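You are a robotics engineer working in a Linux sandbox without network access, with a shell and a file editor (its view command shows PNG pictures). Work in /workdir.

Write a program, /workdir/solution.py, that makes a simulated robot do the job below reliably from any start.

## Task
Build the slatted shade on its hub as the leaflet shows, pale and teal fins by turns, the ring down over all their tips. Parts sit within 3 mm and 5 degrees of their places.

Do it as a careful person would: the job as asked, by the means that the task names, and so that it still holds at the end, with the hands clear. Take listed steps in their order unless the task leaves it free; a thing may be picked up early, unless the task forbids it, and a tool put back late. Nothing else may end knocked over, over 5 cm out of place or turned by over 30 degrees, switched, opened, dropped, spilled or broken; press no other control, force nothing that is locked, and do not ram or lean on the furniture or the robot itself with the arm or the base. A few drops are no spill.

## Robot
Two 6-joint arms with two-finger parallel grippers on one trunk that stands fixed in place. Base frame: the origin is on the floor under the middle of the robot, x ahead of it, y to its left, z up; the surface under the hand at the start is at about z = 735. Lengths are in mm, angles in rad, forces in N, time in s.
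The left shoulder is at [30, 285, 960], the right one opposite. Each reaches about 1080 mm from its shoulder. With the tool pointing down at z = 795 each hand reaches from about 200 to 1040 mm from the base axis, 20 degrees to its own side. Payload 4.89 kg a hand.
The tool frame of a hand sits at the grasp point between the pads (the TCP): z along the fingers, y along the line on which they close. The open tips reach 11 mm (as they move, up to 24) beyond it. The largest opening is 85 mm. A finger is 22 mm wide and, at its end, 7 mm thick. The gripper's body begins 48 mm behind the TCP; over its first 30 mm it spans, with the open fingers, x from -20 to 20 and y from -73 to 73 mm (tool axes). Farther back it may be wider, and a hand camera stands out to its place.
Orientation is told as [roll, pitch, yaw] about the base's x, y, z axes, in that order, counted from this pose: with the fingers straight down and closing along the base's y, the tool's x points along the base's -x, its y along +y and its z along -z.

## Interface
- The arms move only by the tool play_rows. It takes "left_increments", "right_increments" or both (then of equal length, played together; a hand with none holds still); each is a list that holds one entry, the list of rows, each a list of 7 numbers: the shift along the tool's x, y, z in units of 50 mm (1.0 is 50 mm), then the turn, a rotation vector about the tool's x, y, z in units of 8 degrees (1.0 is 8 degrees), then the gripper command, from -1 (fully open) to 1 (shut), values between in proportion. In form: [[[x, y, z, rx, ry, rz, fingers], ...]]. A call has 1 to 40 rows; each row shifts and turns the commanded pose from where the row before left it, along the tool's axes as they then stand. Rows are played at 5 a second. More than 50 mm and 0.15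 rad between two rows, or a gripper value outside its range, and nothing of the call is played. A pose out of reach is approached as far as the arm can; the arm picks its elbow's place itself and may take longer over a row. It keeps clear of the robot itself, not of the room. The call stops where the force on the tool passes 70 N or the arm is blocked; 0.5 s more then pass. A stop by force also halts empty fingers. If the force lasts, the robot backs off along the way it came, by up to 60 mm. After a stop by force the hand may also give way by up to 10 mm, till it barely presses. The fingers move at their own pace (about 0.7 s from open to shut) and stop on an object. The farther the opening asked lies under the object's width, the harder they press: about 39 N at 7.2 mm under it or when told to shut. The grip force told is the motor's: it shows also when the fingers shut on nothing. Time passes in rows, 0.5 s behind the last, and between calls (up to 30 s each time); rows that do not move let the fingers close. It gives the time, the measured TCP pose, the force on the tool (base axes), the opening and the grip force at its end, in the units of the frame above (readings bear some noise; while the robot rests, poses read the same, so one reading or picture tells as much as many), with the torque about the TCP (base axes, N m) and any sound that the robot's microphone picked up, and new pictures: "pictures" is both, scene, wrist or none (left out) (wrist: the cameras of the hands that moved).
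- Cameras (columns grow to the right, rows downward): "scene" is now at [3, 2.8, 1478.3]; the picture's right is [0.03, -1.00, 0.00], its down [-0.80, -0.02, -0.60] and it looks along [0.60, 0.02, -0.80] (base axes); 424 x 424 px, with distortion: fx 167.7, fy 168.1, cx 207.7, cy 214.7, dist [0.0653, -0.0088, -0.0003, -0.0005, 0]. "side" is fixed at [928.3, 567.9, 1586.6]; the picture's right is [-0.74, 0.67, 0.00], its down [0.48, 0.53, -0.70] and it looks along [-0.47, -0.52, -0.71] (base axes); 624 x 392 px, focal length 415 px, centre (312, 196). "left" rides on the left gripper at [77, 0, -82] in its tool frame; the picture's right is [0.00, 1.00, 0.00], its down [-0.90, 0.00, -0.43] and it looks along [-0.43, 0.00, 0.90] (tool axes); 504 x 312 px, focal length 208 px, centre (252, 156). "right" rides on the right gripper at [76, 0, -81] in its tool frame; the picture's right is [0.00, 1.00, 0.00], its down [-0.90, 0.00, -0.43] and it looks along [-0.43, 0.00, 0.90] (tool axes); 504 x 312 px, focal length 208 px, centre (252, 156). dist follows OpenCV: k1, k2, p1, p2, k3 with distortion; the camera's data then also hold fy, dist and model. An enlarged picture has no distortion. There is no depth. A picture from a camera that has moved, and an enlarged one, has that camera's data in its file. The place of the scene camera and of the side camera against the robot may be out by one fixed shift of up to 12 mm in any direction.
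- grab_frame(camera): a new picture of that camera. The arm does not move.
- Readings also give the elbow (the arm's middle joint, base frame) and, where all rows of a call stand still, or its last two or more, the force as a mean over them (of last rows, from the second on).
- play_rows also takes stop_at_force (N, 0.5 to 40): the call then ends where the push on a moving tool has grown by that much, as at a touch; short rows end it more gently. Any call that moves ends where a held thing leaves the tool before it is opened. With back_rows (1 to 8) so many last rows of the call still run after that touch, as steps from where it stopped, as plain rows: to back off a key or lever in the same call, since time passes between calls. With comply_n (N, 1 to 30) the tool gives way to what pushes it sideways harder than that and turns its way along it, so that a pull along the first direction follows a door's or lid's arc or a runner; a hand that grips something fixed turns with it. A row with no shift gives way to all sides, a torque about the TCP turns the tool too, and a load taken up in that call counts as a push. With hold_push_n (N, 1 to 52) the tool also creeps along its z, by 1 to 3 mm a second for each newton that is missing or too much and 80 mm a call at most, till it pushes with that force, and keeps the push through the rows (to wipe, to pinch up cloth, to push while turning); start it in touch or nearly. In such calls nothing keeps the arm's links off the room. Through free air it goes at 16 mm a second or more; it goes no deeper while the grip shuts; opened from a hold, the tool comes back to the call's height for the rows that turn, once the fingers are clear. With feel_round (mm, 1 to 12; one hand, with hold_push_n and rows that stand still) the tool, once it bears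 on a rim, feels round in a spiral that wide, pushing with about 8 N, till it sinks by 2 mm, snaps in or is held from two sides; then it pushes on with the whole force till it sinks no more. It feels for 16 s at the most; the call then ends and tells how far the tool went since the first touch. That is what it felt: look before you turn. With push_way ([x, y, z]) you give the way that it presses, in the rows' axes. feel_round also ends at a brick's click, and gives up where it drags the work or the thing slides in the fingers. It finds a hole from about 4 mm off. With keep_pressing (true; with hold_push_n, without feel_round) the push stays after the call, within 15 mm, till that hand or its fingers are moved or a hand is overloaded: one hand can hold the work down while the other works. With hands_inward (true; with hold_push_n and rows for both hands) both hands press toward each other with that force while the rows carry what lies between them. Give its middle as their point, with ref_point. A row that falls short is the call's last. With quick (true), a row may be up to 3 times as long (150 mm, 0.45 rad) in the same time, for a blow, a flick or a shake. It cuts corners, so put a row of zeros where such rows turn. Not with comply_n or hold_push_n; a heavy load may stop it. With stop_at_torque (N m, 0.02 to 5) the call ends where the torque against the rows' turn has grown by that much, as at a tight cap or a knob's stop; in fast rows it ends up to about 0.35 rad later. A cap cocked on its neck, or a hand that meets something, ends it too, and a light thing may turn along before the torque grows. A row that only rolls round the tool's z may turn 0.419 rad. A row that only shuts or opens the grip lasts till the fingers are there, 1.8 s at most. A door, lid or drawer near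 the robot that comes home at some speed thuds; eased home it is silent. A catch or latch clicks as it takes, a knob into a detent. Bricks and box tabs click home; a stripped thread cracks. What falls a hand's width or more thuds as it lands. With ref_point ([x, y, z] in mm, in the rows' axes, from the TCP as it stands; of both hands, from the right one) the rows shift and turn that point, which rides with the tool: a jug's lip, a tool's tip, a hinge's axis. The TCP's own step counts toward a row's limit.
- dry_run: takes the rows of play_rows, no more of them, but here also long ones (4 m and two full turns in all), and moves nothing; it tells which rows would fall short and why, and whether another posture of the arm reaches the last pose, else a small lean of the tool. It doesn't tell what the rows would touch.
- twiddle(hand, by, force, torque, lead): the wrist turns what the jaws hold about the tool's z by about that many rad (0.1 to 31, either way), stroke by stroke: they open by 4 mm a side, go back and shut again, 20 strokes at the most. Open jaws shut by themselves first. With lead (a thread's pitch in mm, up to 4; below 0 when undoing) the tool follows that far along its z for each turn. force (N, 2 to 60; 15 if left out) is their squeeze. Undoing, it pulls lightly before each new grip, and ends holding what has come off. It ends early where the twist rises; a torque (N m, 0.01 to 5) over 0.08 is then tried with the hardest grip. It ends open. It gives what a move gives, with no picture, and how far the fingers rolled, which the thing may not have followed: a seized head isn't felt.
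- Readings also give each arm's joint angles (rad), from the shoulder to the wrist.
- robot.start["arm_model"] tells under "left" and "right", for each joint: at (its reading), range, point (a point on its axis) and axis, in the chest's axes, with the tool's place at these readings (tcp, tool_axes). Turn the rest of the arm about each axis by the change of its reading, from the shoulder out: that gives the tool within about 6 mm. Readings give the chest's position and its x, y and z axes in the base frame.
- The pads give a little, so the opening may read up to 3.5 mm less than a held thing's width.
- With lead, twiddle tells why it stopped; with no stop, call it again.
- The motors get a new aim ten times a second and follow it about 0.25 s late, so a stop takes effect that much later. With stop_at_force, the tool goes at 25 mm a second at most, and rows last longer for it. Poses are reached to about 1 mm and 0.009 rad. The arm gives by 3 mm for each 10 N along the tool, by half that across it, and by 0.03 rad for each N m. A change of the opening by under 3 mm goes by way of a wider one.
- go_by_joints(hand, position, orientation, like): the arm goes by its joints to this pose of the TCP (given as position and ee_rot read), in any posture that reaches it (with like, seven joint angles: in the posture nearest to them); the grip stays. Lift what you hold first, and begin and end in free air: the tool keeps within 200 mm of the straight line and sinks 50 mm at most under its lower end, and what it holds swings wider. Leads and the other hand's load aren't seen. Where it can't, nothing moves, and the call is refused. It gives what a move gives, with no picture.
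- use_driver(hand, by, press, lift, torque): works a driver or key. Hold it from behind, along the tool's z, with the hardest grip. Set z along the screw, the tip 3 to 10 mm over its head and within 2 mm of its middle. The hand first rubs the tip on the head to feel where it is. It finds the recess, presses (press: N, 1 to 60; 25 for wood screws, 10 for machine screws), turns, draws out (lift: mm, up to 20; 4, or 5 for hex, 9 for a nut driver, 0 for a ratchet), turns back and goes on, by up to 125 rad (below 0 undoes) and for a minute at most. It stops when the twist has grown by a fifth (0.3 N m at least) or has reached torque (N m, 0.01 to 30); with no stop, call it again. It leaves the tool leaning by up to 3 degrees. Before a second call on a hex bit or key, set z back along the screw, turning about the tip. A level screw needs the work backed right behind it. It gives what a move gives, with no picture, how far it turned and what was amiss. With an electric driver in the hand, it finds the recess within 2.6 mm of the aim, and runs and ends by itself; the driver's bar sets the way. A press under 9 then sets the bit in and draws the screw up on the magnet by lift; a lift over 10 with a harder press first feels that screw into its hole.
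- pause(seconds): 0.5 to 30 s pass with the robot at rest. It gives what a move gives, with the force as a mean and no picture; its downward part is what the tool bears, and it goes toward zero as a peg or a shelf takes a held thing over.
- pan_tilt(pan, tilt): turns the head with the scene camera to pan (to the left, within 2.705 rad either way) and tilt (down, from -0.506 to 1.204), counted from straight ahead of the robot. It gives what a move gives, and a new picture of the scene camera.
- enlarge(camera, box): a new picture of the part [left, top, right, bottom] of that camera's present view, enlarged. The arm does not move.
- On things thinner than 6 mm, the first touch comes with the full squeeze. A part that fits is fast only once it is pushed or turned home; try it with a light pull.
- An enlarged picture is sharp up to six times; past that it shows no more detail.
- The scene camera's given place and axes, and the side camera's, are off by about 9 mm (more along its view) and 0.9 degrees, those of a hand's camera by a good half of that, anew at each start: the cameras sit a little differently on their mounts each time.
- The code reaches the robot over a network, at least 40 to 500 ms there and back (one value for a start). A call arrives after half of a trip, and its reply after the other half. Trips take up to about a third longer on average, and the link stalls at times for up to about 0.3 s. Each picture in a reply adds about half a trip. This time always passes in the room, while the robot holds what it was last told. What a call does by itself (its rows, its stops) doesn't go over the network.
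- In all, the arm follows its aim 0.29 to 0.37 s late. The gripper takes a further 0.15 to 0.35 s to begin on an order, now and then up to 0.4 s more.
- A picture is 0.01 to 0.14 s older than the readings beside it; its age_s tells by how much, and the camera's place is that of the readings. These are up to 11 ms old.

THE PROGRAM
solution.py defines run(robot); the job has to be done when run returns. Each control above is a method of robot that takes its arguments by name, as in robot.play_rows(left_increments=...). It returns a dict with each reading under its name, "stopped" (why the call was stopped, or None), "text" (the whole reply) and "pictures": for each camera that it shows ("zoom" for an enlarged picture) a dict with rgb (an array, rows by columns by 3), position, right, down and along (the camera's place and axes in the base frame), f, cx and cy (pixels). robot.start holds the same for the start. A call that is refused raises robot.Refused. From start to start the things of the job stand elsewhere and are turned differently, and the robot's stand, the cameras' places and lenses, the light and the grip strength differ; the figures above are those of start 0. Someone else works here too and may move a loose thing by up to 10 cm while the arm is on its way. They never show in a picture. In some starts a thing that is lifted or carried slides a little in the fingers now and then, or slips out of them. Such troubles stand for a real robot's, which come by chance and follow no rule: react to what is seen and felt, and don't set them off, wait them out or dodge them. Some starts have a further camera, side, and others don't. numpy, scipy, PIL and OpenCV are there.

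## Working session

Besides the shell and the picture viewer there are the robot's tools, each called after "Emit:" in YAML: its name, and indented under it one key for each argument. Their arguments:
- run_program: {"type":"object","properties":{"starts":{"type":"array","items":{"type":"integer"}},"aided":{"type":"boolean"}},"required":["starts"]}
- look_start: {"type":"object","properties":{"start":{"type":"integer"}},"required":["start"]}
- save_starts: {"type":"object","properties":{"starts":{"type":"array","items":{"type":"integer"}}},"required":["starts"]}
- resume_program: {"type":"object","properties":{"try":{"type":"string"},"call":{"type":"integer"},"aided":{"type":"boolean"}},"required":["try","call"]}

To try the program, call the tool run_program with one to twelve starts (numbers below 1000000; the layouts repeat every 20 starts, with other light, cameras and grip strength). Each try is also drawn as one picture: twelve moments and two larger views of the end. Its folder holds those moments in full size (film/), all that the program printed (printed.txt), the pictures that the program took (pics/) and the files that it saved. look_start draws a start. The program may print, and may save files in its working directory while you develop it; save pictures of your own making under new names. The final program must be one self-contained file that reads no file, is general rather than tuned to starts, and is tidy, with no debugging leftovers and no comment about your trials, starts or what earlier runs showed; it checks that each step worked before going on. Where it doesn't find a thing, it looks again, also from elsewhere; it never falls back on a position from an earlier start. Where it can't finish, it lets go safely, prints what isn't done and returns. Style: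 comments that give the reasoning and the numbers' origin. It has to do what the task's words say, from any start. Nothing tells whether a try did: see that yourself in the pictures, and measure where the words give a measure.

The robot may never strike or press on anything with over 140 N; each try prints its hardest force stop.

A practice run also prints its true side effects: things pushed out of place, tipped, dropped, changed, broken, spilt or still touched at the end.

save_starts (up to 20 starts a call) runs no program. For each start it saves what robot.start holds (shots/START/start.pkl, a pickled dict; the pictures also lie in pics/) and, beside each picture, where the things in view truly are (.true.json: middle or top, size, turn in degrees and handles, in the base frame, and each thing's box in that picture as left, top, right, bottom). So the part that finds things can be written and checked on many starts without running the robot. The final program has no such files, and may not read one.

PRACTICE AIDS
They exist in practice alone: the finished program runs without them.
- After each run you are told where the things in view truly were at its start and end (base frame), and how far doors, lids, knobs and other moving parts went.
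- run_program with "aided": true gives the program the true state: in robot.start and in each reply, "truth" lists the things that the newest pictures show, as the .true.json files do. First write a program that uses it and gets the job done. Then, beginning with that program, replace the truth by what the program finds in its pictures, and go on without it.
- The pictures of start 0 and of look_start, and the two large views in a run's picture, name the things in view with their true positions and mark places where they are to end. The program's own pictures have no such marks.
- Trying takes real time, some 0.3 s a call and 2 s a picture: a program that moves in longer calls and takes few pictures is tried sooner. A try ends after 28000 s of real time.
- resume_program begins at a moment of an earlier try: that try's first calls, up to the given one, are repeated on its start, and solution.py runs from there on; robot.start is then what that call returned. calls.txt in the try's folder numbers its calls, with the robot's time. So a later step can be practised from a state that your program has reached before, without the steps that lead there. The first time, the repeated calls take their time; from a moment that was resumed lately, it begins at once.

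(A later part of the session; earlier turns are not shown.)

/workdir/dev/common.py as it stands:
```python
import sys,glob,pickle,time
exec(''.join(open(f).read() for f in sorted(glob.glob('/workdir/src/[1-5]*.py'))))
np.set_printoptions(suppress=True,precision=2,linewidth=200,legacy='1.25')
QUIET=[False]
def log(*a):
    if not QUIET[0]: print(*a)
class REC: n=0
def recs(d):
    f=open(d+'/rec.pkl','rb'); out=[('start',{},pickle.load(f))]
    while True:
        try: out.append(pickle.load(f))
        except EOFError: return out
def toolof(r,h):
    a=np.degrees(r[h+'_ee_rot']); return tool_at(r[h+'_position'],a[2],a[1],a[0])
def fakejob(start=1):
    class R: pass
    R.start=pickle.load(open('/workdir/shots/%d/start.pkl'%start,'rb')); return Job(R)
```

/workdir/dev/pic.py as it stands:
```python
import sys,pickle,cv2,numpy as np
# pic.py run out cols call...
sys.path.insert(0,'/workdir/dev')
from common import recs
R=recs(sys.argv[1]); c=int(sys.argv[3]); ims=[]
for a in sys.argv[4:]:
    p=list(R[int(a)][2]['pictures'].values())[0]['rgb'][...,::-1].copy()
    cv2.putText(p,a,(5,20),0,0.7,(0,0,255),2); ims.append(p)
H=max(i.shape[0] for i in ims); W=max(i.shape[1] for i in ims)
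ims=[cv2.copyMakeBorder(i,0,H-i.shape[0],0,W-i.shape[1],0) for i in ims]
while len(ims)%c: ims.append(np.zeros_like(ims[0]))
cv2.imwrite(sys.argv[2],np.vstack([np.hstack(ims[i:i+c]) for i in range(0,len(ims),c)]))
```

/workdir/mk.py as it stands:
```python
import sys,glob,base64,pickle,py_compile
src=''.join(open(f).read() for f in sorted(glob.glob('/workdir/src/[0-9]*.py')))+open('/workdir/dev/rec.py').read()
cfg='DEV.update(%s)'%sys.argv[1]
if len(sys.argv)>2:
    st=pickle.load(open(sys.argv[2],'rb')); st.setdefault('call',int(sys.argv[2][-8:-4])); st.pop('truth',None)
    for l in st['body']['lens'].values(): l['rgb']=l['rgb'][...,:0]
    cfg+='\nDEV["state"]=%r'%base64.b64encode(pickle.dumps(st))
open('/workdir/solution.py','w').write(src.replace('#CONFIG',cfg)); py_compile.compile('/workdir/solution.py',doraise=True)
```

Emit:
run_program:
  starts: [71,73,75,76,78,84,87,90,92,99]

```text
start 71: the program ran to its end; ended at 696 s after 329 calls; force stops 0; side effects: none; picture: runs/015_start71/film.png
truly, at the start (base frame, mm): slotted oak hub middle [620.0, 28.0, 750.0], turned -84.0 degrees; pale fin middle [563.0, 401.0, 821.0], turned 0.0 degrees; teal fin middle [563.0, 337.0, 821.0], turned 0.0 degrees; pale fin middle [563.0, 209.0, 821.0], turned 0.0 degrees; teal fin middle [563.0, 273.0, 821.0], turned 0.0 degrees; pale fin middle [563.0, -287.0, 821.0], turned 0.0 degrees; teal fin middle [563.0, -159.0, 821.0], turned 0.0 degrees; pale fin middle [563.0, -223.0, 821.0], turned 0.0 degrees; teal fin middle [563.0, -351.0, 821.0], turned 0.0 degrees; linen liner middle [693.0, 393.0, 796.0], turned 68.0 degrees; slotted oak ring middle [696.0, -255.0, 760.0], turned -90.0 degrees; ring board middle [636.0, -255.0, 747.0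], turned -90.0 degrees; liner board middle [636.0, 305.0, 747.0], turned -90.0 degrees; slatted shade leaflet middle [975.0, 76.0, 868.0], turned -93.0 degrees
truly, at the end (base frame, mm): slotted oak hub middle [620.0, 28.0, 750.0], turned -84.0 degrees; pale fin middle [687.0, 34.0, 819.0], turned 6.0 degrees; teal fin middle [663.0, 80.0, 819.0], turned 51.0 degrees; pale fin middle [554.0, 21.0, 819.0], turned -175.0 degrees; teal fin middle [578.0, -24.0, 819.0], turned -129.0 degrees; pale fin middle [614.0, 95.0, 819.0], turned 96.0 degrees; teal fin middle [673.0, -15.0, 819.0], turned -39.0 degrees; pale fin middle [627.0, -39.0, 819.0], turned -84.0 degrees; teal fin middle [568.0, 70.0, 819.0], turned 141.0 degrees; linen liner middle [621.0, 29.0, 809.0], turned 73.0 degrees; slotted oak ring middle [621.0, 27.0, 886.0], turned -84.0 degrees
DONE

start 73: the program ran to its end; ended at 664 s after 305 calls; force stops 0; side effects: none; picture: runs/015_start73/film.png
truly, at the start (base frame, mm): slotted oak hub middle [589.0, 47.0, 750.0], turned -87.0 degrees; pale fin middle [563.0, 401.0, 821.0], turned 0.0 degrees; teal fin middle [563.0, 337.0, 821.0], turned 0.0 degrees; pale fin middle [563.0, 209.0, 821.0], turned 0.0 degrees; teal fin middle [563.0, 273.0, 821.0], turned 0.0 degrees; pale fin middle [545.0, -292.0, 821.0], turned -5.0 degrees; teal fin middle [556.0, -164.0, 821.0], turned -5.0 degrees; pale fin middle [550.0, -228.0, 821.0], turned -5.0 degrees; teal fin middle [540.0, -356.0, 821.0], turned -5.0 degrees; linen liner middle [657.0, 184.0, 796.0], turned -172.0 degrees; slotted oak ring middle [680.0, -271.0, 760.0], turned -95.0 degrees; liner board middle [636.0, 305.0, 747.0], turned -90.0 degrees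; ring board middle [620.0, -266.0, 747.0], turned -95.0 degrees
truly, at the end (base frame, mm): slotted oak hub middle [589.0, 47.0, 750.0], turned -87.0 degrees; pale fin middle [585.0, 114.0, 819.0], turned 93.0 degrees; teal fin middle [634.0, 97.0, 819.0], turned 48.0 degrees; pale fin middle [656.0, 51.0, 819.0], turned 4.0 degrees; teal fin middle [544.0, -3.0, 819.0], turned -132.0 degrees; pale fin middle [522.0, 43.0, 819.0], turned -176.0 degrees; teal fin middle [639.0, 2.0, 819.0], turned -42.0 degrees; pale fin middle [593.0, -20.0, 819.0], turned -87.0 degrees; teal fin middle [539.0, 91.0, 819.0], turned 138.0 degrees; linen liner middle [590.0, 47.0, 809.0], turned -174.0 degrees; slotted oak ring middle [589.0, 47.0, 886.0], turned -132.0 degrees
DONE

start 75: the program ran to its end; ended at 669 s after 297 calls; force stops 0; side effects: none; picture: runs/015_start75/film.png
truly, at the start (base frame, mm): slotted oak hub middle [660.0, -14.0, 750.0], turned -95.0 degrees; pale fin middle [563.0, 401.0, 821.0], turned 0.0 degrees; teal fin middle [563.0, 337.0, 821.0], turned 0.0 degrees; pale fin middle [563.0, 209.0, 821.0], turned 0.0 degrees; teal fin middle [563.0, 273.0, 821.0], turned 0.0 degrees; pale fin middle [563.0, -287.0, 821.0], turned 0.0 degrees; teal fin middle [563.0, -159.0, 821.0], turned 0.0 degrees; pale fin middle [563.0, -223.0, 821.0], turned 0.0 degrees; teal fin middle [563.0, -351.0, 821.0], turned 0.0 degrees; linen liner middle [740.0, 353.0, 796.0], turned -153.0 degrees; slotted oak ring middle [696.0, -255.0, 760.0], turned -90.0 degrees; ring board middle [636.0, -255.0, 747.0], turned -90.0 degrees; liner board middle [636.0, 305.0, 747.0], turned -90.0 degrees
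truly, at the end (base frame, mm): slotted oak hub middle [660.0, -14.0, 750.0], turned -95.0 degrees; pale fin middle [711.0, 30.0, 819.0], turned 41.0 degrees; teal fin middle [654.0, -81.0, 819.0], turned -95.0 degrees; pale fin middle [609.0, -57.0, 819.0], turned -140.0 degrees; teal fin middle [665.0, 53.0, 819.0], turned 86.0 degrees; pale fin middle [703.0, -65.0, 819.0], turned -49.0 degrees; teal fin middle [727.0, -19.0, 819.0], turned -5.0 degrees; pale fin middle [616.0, 37.0, 819.0], turned 130.0 degrees; teal fin middle [593.0, -8.0, 819.0], turned 175.0 degrees; linen liner middle [660.0, -15.0, 809.0], turned -160.0 degrees; slotted oak ring middle [660.0, -14.0, 886.0], turned -94.0 degrees
DONE

start 76: the program ran to its end; ended at 758 s after 317 calls; force stops 0; side effects: none; picture: runs/015_start76/film.png
truly, at the start (base frame, mm): slotted oak hub middle [666.0, 25.0, 750.0], turned -90.0 degrees; pale fin middle [563.0, 401.0, 821.0], turned 0.0 degrees; teal fin middle [563.0, 337.0, 821.0], turned 0.0 degrees; pale fin middle [563.0, 209.0, 821.0], turned 0.0 degrees; teal fin middle [563.0, 273.0, 821.0], turned 0.0 degrees; pale fin middle [563.0, -287.0, 821.0], turned 0.0 degrees; teal fin middle [563.0, -159.0, 821.0], turned 0.0 degrees; pale fin middle [563.0, -223.0, 821.0], turned 0.0 degrees; teal fin middle [563.0, -351.0, 821.0], turned 0.0 degrees; linen liner middle [526.0, 88.0, 787.0], turned -145.0 degrees; slotted oak ring middle [696.0, -255.0, 760.0], turned -90.0 degrees; ring board middle [636.0, -255.0, 747.0], turned -90.0 degrees; liner board middle [636.0, 305.0, 747.0], turned -90.0 degrees
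truly, at the end (base frame, mm): slotted oak hub middle [666.0, 25.0, 750.0], turned -90.0 degrees; pale fin middle [666.0, 92.0, 819.0], turned 90.0 degrees; teal fin middle [619.0, -22.0, 819.0], turned -135.0 degrees; pale fin middle [733.0, 25.0, 819.0], turned 0.0 degrees; teal fin middle [713.0, 73.0, 819.0], turned 45.0 degrees; pale fin middle [599.0, 25.0, 819.0], turned -180.0 degrees; teal fin middle [713.0, -22.0, 819.0], turned -45.0 degrees; pale fin middle [666.0, -42.0, 819.0], turned -90.0 degrees; teal fin middle [619.0, 72.0, 819.0], turned 135.0 degrees; linen liner middle [665.0, 25.0, 809.0], turned -149.0 degrees; slotted oak ring middle [666.0, 25.0, 886.0], turned -90.0 degrees
DONE

start 78: the program ran to its end; ended at 560 s after 238 calls; force stops 0; side effects: none; picture: runs/015_start78/film.png
truly, at the start (base frame, mm): slotted oak hub middle [585.0, 27.0, 750.0], turned -1.0 degrees; pale fin middle [513.0, 401.0, 821.0], turned 0.0 degrees; teal fin middle [513.0, 337.0, 821.0], turned 0.0 degrees; pale fin middle [513.0, 209.0, 821.0], turned 0.0 degrees; teal fin middle [513.0, 273.0, 821.0], turned 0.0 degrees; pale fin middle [499.0, -284.0, 821.0], turned 1.0 degrees; teal fin middle [497.0, -156.0, 821.0], turned 1.0 degrees; pale fin middle [498.0, -220.0, 821.0], turned 1.0 degrees; teal fin middle [500.0, -348.0, 821.0], turned 1.0 degrees; linen liner middle [421.0, 437.0, 792.0], turned -63.0 degrees; slotted oak ring middle [632.0, -250.0, 760.0], turned -89.0 degrees; liner board middle [586.0, 305.0, 747.0], turned -90.0 degrees; ring board middle [572.0, -251.0, 747.0], turned -89.0 degrees; slatted shade leaflet middle [960.0, 13.0, 868.0], turned -88.0 degrees
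truly, at the end (base frame, mm): slotted oak hub middle [585.0, 27.0, 750.0], turned -1.0 degrees; pale fin middle [586.0, 94.0, 819.0], turned 89.0 degrees; teal fin middle [510.0, 165.0, 746.0], turned -86.0 degrees; pale fin middle [652.0, 26.0, 819.0], turned -1.0 degrees; teal fin middle [537.0, -20.0, 819.0], turned -136.0 degrees; pale fin middle [518.0, 28.0, 819.0], turned 180.0 degrees; teal fin middle [497.0, -156.0, 821.0], turned 1.0 degrees; pale fin middle [584.0, -40.0, 819.0], turned -91.0 degrees; teal fin middle [500.0, -348.0, 821.0], turned 1.0 degrees; linen liner middle [586.0, 27.0, 809.0], turned -60.0 degrees; slotted oak ring middle [632.0, -250.0, 760.0], turned -89.0 degrees; liner board middle [586.0, 305.0, 747.0], turned -90.0 degrees
TROUBLE the fin lies where no grip has room

start 84: the program ran to its end; ended at 672 s after 341 calls; force stops 0; side effects: none; picture: runs/015_start84/film.png
truly, at the start (base frame, mm): slotted oak hub middle [591.0, 22.0, 750.0], turned 129.0 degrees; pale fin middle [563.0, 401.0, 821.0], turned 0.0 degrees; teal fin middle [563.0, 337.0, 821.0], turned 0.0 degrees; pale fin middle [563.0, 209.0, 821.0], turned 0.0 degrees; teal fin middle [563.0, 273.0, 821.0], turned 0.0 degrees; pale fin middle [563.0, -287.0, 821.0], turned 0.0 degrees; teal fin middle [563.0, -159.0, 821.0], turned 0.0 degrees; pale fin middle [563.0, -223.0, 821.0], turned 0.0 degrees; teal fin middle [563.0, -351.0, 821.0], turned 0.0 degrees; linen liner middle [652.0, 378.0, 796.0], turned 180.0 degrees; slotted oak ring middle [696.0, -255.0, 760.0], turned -90.0 degrees; ring board middle [636.0, -255.0, 747.0], turned -90.0 degrees; liner board middle [636.0, 305.0, 747.0], turned -90.0 degrees
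truly, at the end (base frame, mm): slotted oak hub middle [591.0, 22.0, 750.0], turned 129.0 degrees; pale fin middle [643.0, 64.0, 819.0], turned 39.0 degrees; teal fin middle [583.0, -45.0, 819.0], turned -97.0 degrees; pale fin middle [538.0, -20.0, 819.0], turned -141.0 degrees; teal fin middle [598.0, 89.0, 819.0], turned 84.0 degrees; pale fin middle [549.0, 74.0, 819.0], turned 129.0 degrees; teal fin middle [657.0, 14.0, 819.0], turned -6.0 degrees; pale fin middle [633.0, -31.0, 819.0], turned -51.0 degrees; teal fin middle [524.0, 29.0, 819.0], turned 173.0 degrees; linen liner middle [591.0, 21.0, 809.0], turned 129.0 degrees; slotted oak ring middle [591.0, 22.0, 886.0], turned -96.0 degrees
DONE

start 87: the program ran to its end; ended at 678 s after 301 calls; force stops 0; side effects: none; picture: runs/015_start87/film.png
truly, at the start (base frame, mm): slotted oak hub middle [540.0, 18.0, 750.0], turned 156.0 degrees; pale fin middle [513.0, 401.0, 821.0], turned 0.0 degrees; teal fin middle [513.0, 337.0, 821.0], turned 0.0 degrees; pale fin middle [513.0, 209.0, 821.0], turned 0.0 degrees; teal fin middle [513.0, 273.0, 821.0], turned 0.0 degrees; pale fin middle [513.0, -287.0, 821.0], turned 0.0 degrees; teal fin middle [513.0, -159.0, 821.0], turned 0.0 degrees; pale fin middle [513.0, -223.0, 821.0], turned 0.0 degrees; teal fin middle [513.0, -351.0, 821.0], turned 0.0 degrees; linen liner middle [632.0, 299.0, 796.0], turned -81.0 degrees; slotted oak ring middle [646.0, -255.0, 760.0], turned -90.0 degrees; ring board middle [586.0, -255.0, 747.0], turned -90.0 degrees; liner board middle [586.0, 305.0, 747.0], turned -90.0 degrees
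truly, at the end (base frame, mm): slotted oak hub middle [540.0, 18.0, 750.0], turned 156.0 degrees; pale fin middle [603.0, 42.0, 819.0], turned 21.0 degrees; teal fin middle [513.0, -43.0, 819.0], turned -114.0 degrees; pale fin middle [477.0, -6.0, 819.0], turned -158.0 degrees; teal fin middle [567.0, 80.0, 819.0], turned 66.0 degrees; pale fin middle [515.0, 81.0, 819.0], turned 112.0 degrees; teal fin middle [601.0, -9.0, 819.0], turned -23.0 degrees; pale fin middle [564.0, -44.0, 819.0], turned -69.0 degrees; teal fin middle [478.0, 45.0, 819.0], turned 156.0 degrees; linen liner middle [540.0, 18.0, 809.0], turned -75.0 degrees; slotted oak ring middle [540.0, 18.0, 886.0], turned -114.0 degrees; liner board middle [586.0, 305.0, 747.0], turned -90.0 degrees
DONE

start 90: the program ran to its end; ended at 738 s after 326 calls; force stops 0; side effects: none; picture: runs/015_start90/film.png
truly, at the start (base frame, mm): slotted oak hub middle [605.0, 8.0, 750.0], turned -8.0 degrees; pale fin middle [563.0, 401.0, 821.0], turned 0.0 degrees; teal fin middle [563.0, 337.0, 821.0], turned 0.0 degrees; pale fin middle [563.0, 209.0, 821.0], turned 0.0 degrees; teal fin middle [563.0, 273.0, 821.0], turned 0.0 degrees; pale fin middle [563.0, -290.0, 821.0], turned 1.0 degrees; teal fin middle [561.0, -162.0, 821.0], turned 1.0 degrees; pale fin middle [562.0, -226.0, 821.0], turned 1.0 degrees; teal fin middle [564.0, -354.0, 821.0], turned 1.0 degrees; linen liner middle [686.0, 263.0, 796.0], turned -61.0 degrees; slotted oak ring middle [695.0, -256.0, 760.0], turned -89.0 degrees; ring board middle [635.0, -257.0, 747.0], turned -89.0 degrees; liner board middle [636.0, 305.0, 747.0], turned -90.0 degrees
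truly, at the end (base frame, mm): slotted oak hub middle [605.0, 8.0, 750.0], turned -8.0 degrees; pale fin middle [659.0, 48.0, 819.0], turned 37.0 degrees; teal fin middle [596.0, -59.0, 819.0], turned -98.0 degrees; pale fin middle [552.0, -32.0, 819.0], turned -143.0 degrees; teal fin middle [615.0, 75.0, 819.0], turned 82.0 degrees; pale fin middle [565.0, 62.0, 819.0], turned 127.0 degrees; teal fin middle [672.0, -2.0, 819.0], turned -8.0 degrees; pale fin middle [645.0, -46.0, 819.0], turned -53.0 degrees; teal fin middle [539.0, 18.0, 819.0], turned 172.0 degrees; linen liner middle [606.0, 8.0, 809.0], turned -51.0 degrees; slotted oak ring middle [605.0, 8.0, 886.0], turned -53.0 degrees
DONE

start 92: the program ran to its end; ended at 760 s after 310 calls; force stops 0; side effects: none; picture: runs/015_start92/film.png
truly, at the start (base frame, mm): slotted oak hub middle [598.0, 50.0, 750.0], turned -96.0 degrees; pale fin middle [563.0, 401.0, 821.0], turned 0.0 degrees; teal fin middle [563.0, 337.0, 821.0], turned 0.0 degrees; pale fin middle [563.0, 209.0, 821.0], turned 0.0 degrees; teal fin middle [563.0, 273.0, 821.0], turned 0.0 degrees; pale fin middle [563.0, -287.0, 821.0], turned 0.0 degrees; teal fin middle [563.0, -159.0, 821.0], turned 0.0 degrees; pale fin middle [563.0, -223.0, 821.0], turned 0.0 degrees; teal fin middle [563.0, -351.0, 821.0], turned 0.0 degrees; linen liner middle [680.0, 242.0, 796.0], turned -135.0 degrees; slotted oak ring middle [696.0, -255.0, 760.0], turned -90.0 degrees; ring board middle [636.0, -255.0, 747.0], turned -90.0 degrees; liner board middle [636.0, 305.0, 747.0], turned -90.0 degrees; slatted shade leaflet middle [959.0, 112.0, 868.0], turned -90.0 degrees
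truly, at the end (base frame, mm): slotted oak hub middle [598.0, 50.0, 750.0], turned -96.0 degrees; pale fin middle [650.0, 93.0, 819.0], turned 39.0 degrees; teal fin middle [592.0, -17.0, 819.0], turned -95.0 degrees; pale fin middle [546.0, 7.0, 819.0], turned -140.0 degrees; teal fin middle [605.0, 117.0, 819.0], turned 84.0 degrees; pale fin middle [556.0, 102.0, 819.0], turned 129.0 degrees; teal fin middle [665.0, 44.0, 819.0], turned -5.0 degrees; pale fin middle [641.0, -1.0, 819.0], turned -50.0 degrees; teal fin middle [532.0, 56.0, 819.0], turned 175.0 degrees; linen liner middle [597.0, 50.0, 809.0], turned -140.0 degrees; slotted oak ring middle [598.0, 50.0, 886.0], turned -51.0 degrees
DONE

start 99: the program ran to its end; ended at 989 s after 382 calls; force stops 0; side effects: none; picture: runs/015_start99/film.png
truly, at the start (base frame, mm): slotted oak hub middle [687.0, 19.0, 750.0], turned -93.0 degrees; pale fin middle [663.0, 401.0, 821.0], turned 0.0 degrees; teal fin middle [663.0, 337.0, 821.0], turned 0.0 degrees; pale fin middle [663.0, 209.0, 821.0], turned 0.0 degrees; teal fin middle [663.0, 273.0, 821.0], turned 0.0 degrees; pale fin middle [664.0, -286.0, 821.0], turned 0.0 degrees; teal fin middle [664.0, -158.0, 821.0], turned 0.0 degrees; pale fin middle [664.0, -222.0, 821.0], turned 0.0 degrees; teal fin middle [663.0, -350.0, 821.0], turned 0.0 degrees; linen liner middle [878.0, 251.0, 796.0], turned -88.0 degrees; slotted oak ring middle [797.0, -254.0, 760.0], turned -90.0 degrees; ring board middle [737.0, -254.0, 747.0], turned -90.0 degrees; liner board middle [736.0, 305.0, 747.0], turned -90.0 degrees
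truly, at the end (base frame, mm): slotted oak hub middle [687.0, 19.0, 750.0], turned -93.0 degrees; pale fin middle [637.0, -25.0, 819.0], turned -138.0 degrees; teal fin middle [754.0, 15.0, 819.0], turned -3.0 degrees; pale fin middle [737.0, 64.0, 819.0], turned 42.0 degrees; teal fin middle [691.0, 86.0, 819.0], turned 86.0 degrees; pale fin middle [731.0, -31.0, 819.0], turned -48.0 degrees; teal fin middle [683.0, -48.0, 819.0], turned -93.0 degrees; pale fin middle [642.0, 69.0, 819.0], turned 132.0 degrees; teal fin middle [620.0, 23.0, 819.0], turned 177.0 degrees; linen liner middle [688.0, 19.0, 809.0], turned -91.0 degrees; slotted oak ring middle [687.0, 19.0, 886.0], turned -93.0 degrees
DONE
```

```bash
cd /workdir && cp -r src old/src_015 && for d in runs/015*; do echo "## $d"; grep -E "SLIPPED|TAKE|LOWER|MOVED|stopped:|cal fail|heard|real time|passes [12]|options 0" $d/log.txt | cut -c1-140; echo -n " seen:"; grep "   seen" $d/log.txt | awk '{printf "(%s %s) ", $(NF-1), $NF}'; echo; echo -n " stands:"; grep stands $d/log.txt | awk '{printf "%s ", $NF}'; echo; echo -n " inhand:"; grep "in hand" $d/log.txt | sed 's/.*\[//; s/\]//' | awk '{printf "%s/%s ", $3,$7}'; echo;  echo -n " hub:"; grep "^hub" $d/log.txt | awk '{printf "%s ", $NF}'; echo -n " rack:"; grep "^rack" $d/log.txt | awk '{printf "%s ", $NF}'; echo; done
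```

```text
## runs/015_start71
real time 931.4742391109467 cpu 21.025385893
 seen:(0.98 0.53) (0.67 0.36) 
 stands:0.4 0.38 0.29 0.39 0.33 0.25 0.31 0.28 0.35 0.29 0.46 0.22 0.34 0.33 0.37 0.22 0.36 0.28 0.48 0.39 
 inhand:1.7/0.68 -1.09/0.83 -0.7/0.87 -1.48/0.92 -1.61/0.94 -1.41/0.97 -2.63/0.87 2.92/0.98 0.49/0.98 0.67/0.8 
 hub:1.0 1.0 1.0 0.97 0.99 0.97 0.98 0.92 0.91 0.58  rack:0.76 0.75 0.81 0.76 0.72 0.8 0.77 0.85 0.75 0.89 
## runs/015_start73
real time 977.1352791786194 cpu 22.370536046
 seen:(0.99 0.52) (0.78 0.37) 
 stands:0.36 0.37 0.31 0.32 0.25 0.28 0.34 0.29 0.35 0.33 0.39 0.21 0.37 0.3 0.42 0.27 0.35 0.24 0.49 0.4 
 inhand:1.25/0.81 0.12/0.87 -1.8/0.89 -0.98/0.89 -0.1/0.89 -1.1/0.87 0.56/0.92 -1.96/0.97 -0.88/0.98 -1.32/0.89 
 hub:1.0 1.0 0.99 0.99 0.99 0.96 0.99 0.97 0.95 0.57  rack:0.82 0.73 0.82 0.77 0.71 0.75 0.81 0.83 0.76 0.74 
## runs/015_start75
real time 977.9286088943481 cpu 22.337849308
 seen:(0.99 0.52) (0.64 0.38) 
 stands:0.42 0.31 0.28 0.39 0.34 0.37 0.33 0.31 0.32 0.35 0.47 0.33 0.44 0.3 0.4 0.21 0.42 0.31 0.47 0.39 
 inhand:2.29/0.89 1.29/0.87 -0.21/0.84 -1.86/0.95 -0.73/0.94 0.87/0.89 0.71/0.94 1./0.97 -1.8/0.98 0.4/0.75 
 hub:1.0 0.99 1.0 0.98 0.96 0.99 0.92 0.98 0.93 0.59  rack:0.82 0.75 0.76 0.74 0.72 0.76 0.82 0.83 0.79 0.84 
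## runs/015_start76
real time 1015.585452079773 cpu 21.414891242
 seen:(0.99 0.52) (0.91 0.45) 
 stands:0.4 0.36 0.3 0.36 0.28 0.31 0.34 0.38 0.26 0.32 0.44 0.26 0.41 0.23 0.43 0.26 0.43 0.32 0.47 0.4 
 inhand:1.72/0.76 -0.74/0.81 -0.81/0.92 -1.39/0.89 0.71/0.92 -0.2/0.9 -0.25/0.9 0.24/0.97 0.09/0.97 0.13/0.78 
 hub:0.99 0.99 0.98 0.95 0.94 0.99 0.97 0.95 0.9 0.56  rack:0.77 0.75 0.8 0.81 0.72 0.74 0.82 0.88 0.81 0.89 
## runs/015_start78
   [221] stopped: stopped in row 10 (left hand): the held thing left the tool; the commanded pose is now the measured one
   [221] heard: thud
SLIPPED [ 603.   198.1 1059.8] t 494.7 call 221
options 0
real time 818.7414908409119 cpu 36.1260486
 seen:(0.99 0.53) (0.84 0.45) (0.74 0.37) 
 stands:0.41 0.35 0.33 0.29 0.3 0.29 0.29 0.38 0.29 0.33 0.44 0.19 0.44 
 inhand:0.32/0.9 0.1/0.84 0.33/0.89 8.81/0.88 -1.59/0.92 -2.47/0.9 
 hub:0.99 1.0 0.98 0.99 0.96 0.96  rack:0.8 0.7 0.76 0.79 0.73 0.81 0.78 0.86 
## runs/015_start84
real time 994.3578407764435 cpu 20.740519715
 seen:(0.99 0.53) (0.69 0.39) 
 stands:0.39 0.38 0.34 0.4 0.29 0.3 0.32 0.34 0.33 0.35 0.45 0.24 0.42 0.19 0.41 0.23 0.38 0.3 0.51 0.39 
 inhand:-1.08/0.73 -1.23/0.84 0.16/0.85 -2.49/0.98 -0.36/0.92 1.62/0.9 -0.95/0.95 -0.6/0.98 -0.64/0.98 -0.79/0.86 
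 hub:1.0 1.0 1.0 1.0 0.99 1.0 0.98 0.97 0.95 0.58  rack:0.8 0.76 0.78 0.75 0.68 0.72 0.79 0.85 0.76 0.8 
## runs/015_start87
real time 917.8351035118103 cpu 22.573036316
 seen:(0.98 0.53) (0.14 0.08) (0.67 0.4) 
 stands:0.42 0.35 0.31 0.4 0.31 0.3 0.32 0.31 0.25 0.35 0.45 0.28 0.39 0.22 0.36 0.2 0.39 0.26 0.47 0.39 
 inhand:1.53/0.79 0.39/0.76 -1.8/0.87 1.01/0.92 0.09/0.84 14.64/0.95 -1./0.94 -1.24/0.98 -0.35/0.95 0.23/0.79 
 hub:1.0 0.99 1.0 0.97 0.98 0.99 1.0 0.95 0.95 0.58  rack:0.73 0.71 0.75 0.73 0.73 0.76 0.75 0.85 0.84 0.78 
## runs/015_start90
LOWER early [-2.43 -0.46 18.13]
real time 1015.521589756012 cpu 23.509280506
 seen:(0.99 0.53) (0.62 0.36) (0.09 0.05) (0.56 0.36) 
 stands:0.01 0.38 0.39 0.29 0.4 0.28 0.28 0.24 0.32 0.27 0.38 0.39 0.25 0.32 0.23 0.32 0.19 0.36 0.27 0.47 0.39 
 inhand:3.05/0.64 -1.41/0.9 5.8/0.87 13.45/0.89 -0.97/0.92 -0.58/0.97 -2.02/0.98 0.02/0.98 8.53/0.97 -2.71/0.97 0.51/0.71 
 hub:1.0 0.97 0.98 0.99 0.99 0.98 0.94 0.94 0.96 0.96 0.59  rack:0.75 0.77 0.75 0.75 0.75 0.8 0.78 0.85 0.86 0.77 
## runs/015_start92
real time 1005.3111605644226 cpu 22.868882923
 seen:(0.99 0.52) (0.24 0.08) (0.71 0.41) 
 stands:0.44 0.39 0.31 0.34 0.25 0.29 0.34 0.33 0.33 0.36 0.46 0.24 0.4 0.27 0.37 0.2 0.33 0.33 0.48 0.38 
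 inhand:2.96/0.85 -0.03/0.85 -0.05/0.84 0.47/0.89 -0.22/0.9 -1.97/0.97 0.09/0.94 -0.32/0.98 -1.33/0.98 0.45/0.69 
 hub:1.0 0.99 1.0 0.99 0.99 0.97 0.97 0.99 0.95 0.56  rack:0.75 0.7 0.75 0.72 0.7 0.74 0.75 0.85 0.79 0.86 
## runs/015_start99
   [92] heard: thud
SLIPPED [ 706.1  189.4 1059. ] t 201.7 call 92
plan left [804.6  214.83 777.26] [ 0.39 -3.44 24.06] passes 1 w 5.8 21.8 room 9.0
   [133] stopped: stopped in row 25 (right hand): the held thing left the tool; the commanded pose is now the measured one
   [133] heard: thud
SLIPPED [ 704.1 -150.2 1059.3] t 377.2 call 133
plan right [ 803.94 -143.99  774.76] [ 0.21 10.01 -9.57] passes 1 w 5.8 21.8 room 5.6
real time 1436.9069855213165 cpu 143.968219386
 seen:(0.99 0.52) (0.67 0.35) (0.22 0.07) (0.44 0.16) (0.44 0.15) (0.38 0.14) (0.8 0.38) (0.77 0.34) 
 stands:0.34 0.37 0.32 0.45 0.51 0.35 0.27 0.38 0.36 0.37 0.28 0.34 0.42 0.25 0.4 0.28 0.39 0.28 0.39 0.24 0.48 0.4 
 inhand:0.48/0.79 0.51/0.9 1.18/0.62 -0.62/0.74 14.09/0.88 -3.34/0.97 -0.94/0.89 -1.45/0.98 -1.08/0.98 0.28/0.98 -2.17/0.98 3.6/0.76 
 hub:1.0 1.0 1.0 0.99 1.0 0.98 0.98 0.96 0.97 0.56  rack:0.79 0.76 0.8 0.79 0.71 0.78 0.85 0.88 0.86 0.87 
```

```bash
cd /workdir && sed -n '/guesses Liner/,/== fin/p' runs/015_start90/log.txt | cut -c1-170; echo; sed -n '/SLIPPED/,/Traceback/p' runs/015_start78/log.txt | cut -c1-150; echo;  sed -n '/SLIPPED \[ 706/,/^plan/p' runs/015_start99/log.txt | cut -c1-150; python3 dev/pic.py runs/015_start78 pics/a.png 3 228 230 232 234 236 238 2>&1 | tail -1; grep -n enlarge runs/015_start78/calls.txt | tail -7
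```

```text
guesses Liner [(array([685., 264., 737.]), -1, 0.82), (array([687., 265., 738.]), 0, 0.81), (array([ 912., -158.,  748.]), -2, 0.5), (array([ 614., -226.,  747.]), -1, 0.
examine liner [687.33 265.46 789.91] call 64
   seen [685.78 263.16 797.05] 0 0.62 0.36
== liner call 64
options 23
plan left [685.82 263.23 831.33] [-0.12  0.07 -2.83] passes 0 w 59.0 75.0 room 27.7
   stands Liner 0.01
examine liner [685.78 263.16 797.05] call 72
   seen [683.81 262.99 795.1 ] 1 0.09 0.05
   seen [735.72 318.98 796.76] 0 0.56 0.36
options 22
plan left [735.79 318.94 831.05] [ 0.07  0.13 -2.73] passes 0 w 59.0 75.0 room 68.9
   stands Liner 0.38
   at grip [ 0.21 -0.14  0.65] False
gripped 58.1 21.3 [-1.  -0.3  0.5] t 166.7 call 76
in hand left [ 0.22  0.    3.05  0.    0.15 -0.  ] 0.64 w 58.1
hub left [605.51   8.11 756.26] 36.97 1.0
  down [ 0.25 -0.21 -1.09] 0.31 F [-0.4 -0.5  0.7] t 200.2
   stands Liner 0.39
== fin left 0 pale 4 -143 46 call 96

SLIPPED [ 603.   198.1 1059.8] t 494.7 call 221
wide fin [603.   198.1  744.29] call 231
   sighting [514. 163. 747.] 92 0.82 0.32
examine fin [513.57 162.57 747.37] call 237
   seen [513.9  162.51 747.51] 91 0.74 0.37
options 0
Traceback (most recent call last):

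SLIPPED [ 706.1  189.4 1059. ] t 201.7 call 92
examine fin [665.87 208.98 816.51] call 102
   seen [663.87 205.09 828.14] 7 0.22 0.07
   seen [631.35 223.77 778.7 ] 96 0.44 0.16
   seen [631.13 235.74 778.07] 76 0.44 0.15
   seen [641.13 264.74 827.32] 162 0.38 0.14
wide fin [706.1  189.4  743.51] call 108
   sighting [814. 219. 770.] 103 0.71 0.28
examine fin [814.11 218.76 770.16] call 114
   seen [814.44 219.27 771.7 ] 103 0.8 0.38
options 59
plan left [804.6  214.83 777.26] [ 0.39 -3.44 24.06] passes 1 w 5.8 21.8 room 9.0
IndexError: list index out of range
216:216 481.7 s enlarge
227:227 510.3 s enlarge
229:229 515.4 s enlarge
231:231 520.4 s enlarge
233:233 544.5 s enlarge
235:235 549.5 s enlarge
237:237 554.5 s enlarge
```

```bash
cd /workdir && python3 dev/pic.py runs/015_start78 pics/a.png 3 233 235 237
```

```text
(no output)
```

View /workdir/pics/a.png

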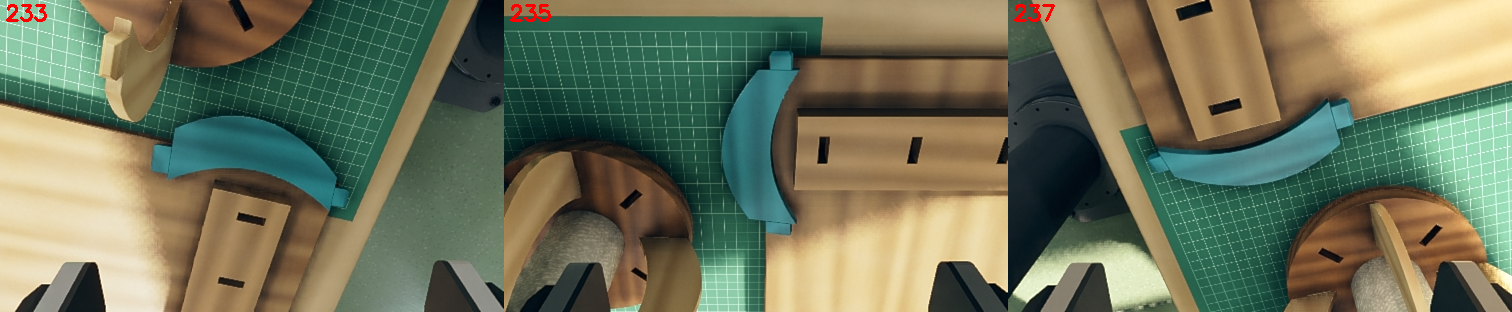

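```bash
cd /workdir; ls; ls src dev old runs | head -150; wc -l src/*.py; cat mk.sh
```

```text
__pycache__
dev
lay.py
lay.txt
m.py
mk.py
mk.sh
old
pics
runs
shots
solution.py
src
start0
dev:
arm.py
cal.py
common.py
eng.py
ex1.py
ex2.py
ex3.py
ex4.py
ex5.py
f1.py
f2.py
f3.py
f4.py
fix0_left.npy
fix0_right.npy
g1.py
g2.py
g3.py
kin.py
lib0.py
ortho.py
pic.py
plan.py
rec.py
stand.py
sum.py
sv.py
t1.py
t2.py
t3.py

old:
src_010
src_013
src_015

runs:
001_start0
003_start0
004_start0
005_start0
006_start0
007_start1
007_start18
007_start7
008_start0
009_start1
009_start2
009_start3
009_start4
010_start17
010_start2
010_start3
010_start5
010_start8
010_start9
011_start1
011_start5
011_start8
011_start9
012_start1
013_start0
013_start10
013_start12
013_start14
013_start19
013_start6
014_start31
014_start33
014_start35
014_start36
014_start38
014_start44
014_start47
014_start50
014_start52
014_start54
014_start59
014_start66
015_start71
015_start73
015_start75
015_start76
015_start78
015_start84
015_start87
015_start90
015_start92
015_start99

src:
10_head.py
20_shapes.py
25_parts.py
30_vision.py
35_locate.py
40_robot.py
50_job.py
  112 src/10_head.py
  206 src/20_shapes.py
   89 src/25_parts.py
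  203 src/30_vision.py
   33 src/35_locate.py
  166 src/40_robot.py
  676 src/50_job.py
 1485 total
python3 /workdir/mk.py "$@"
```

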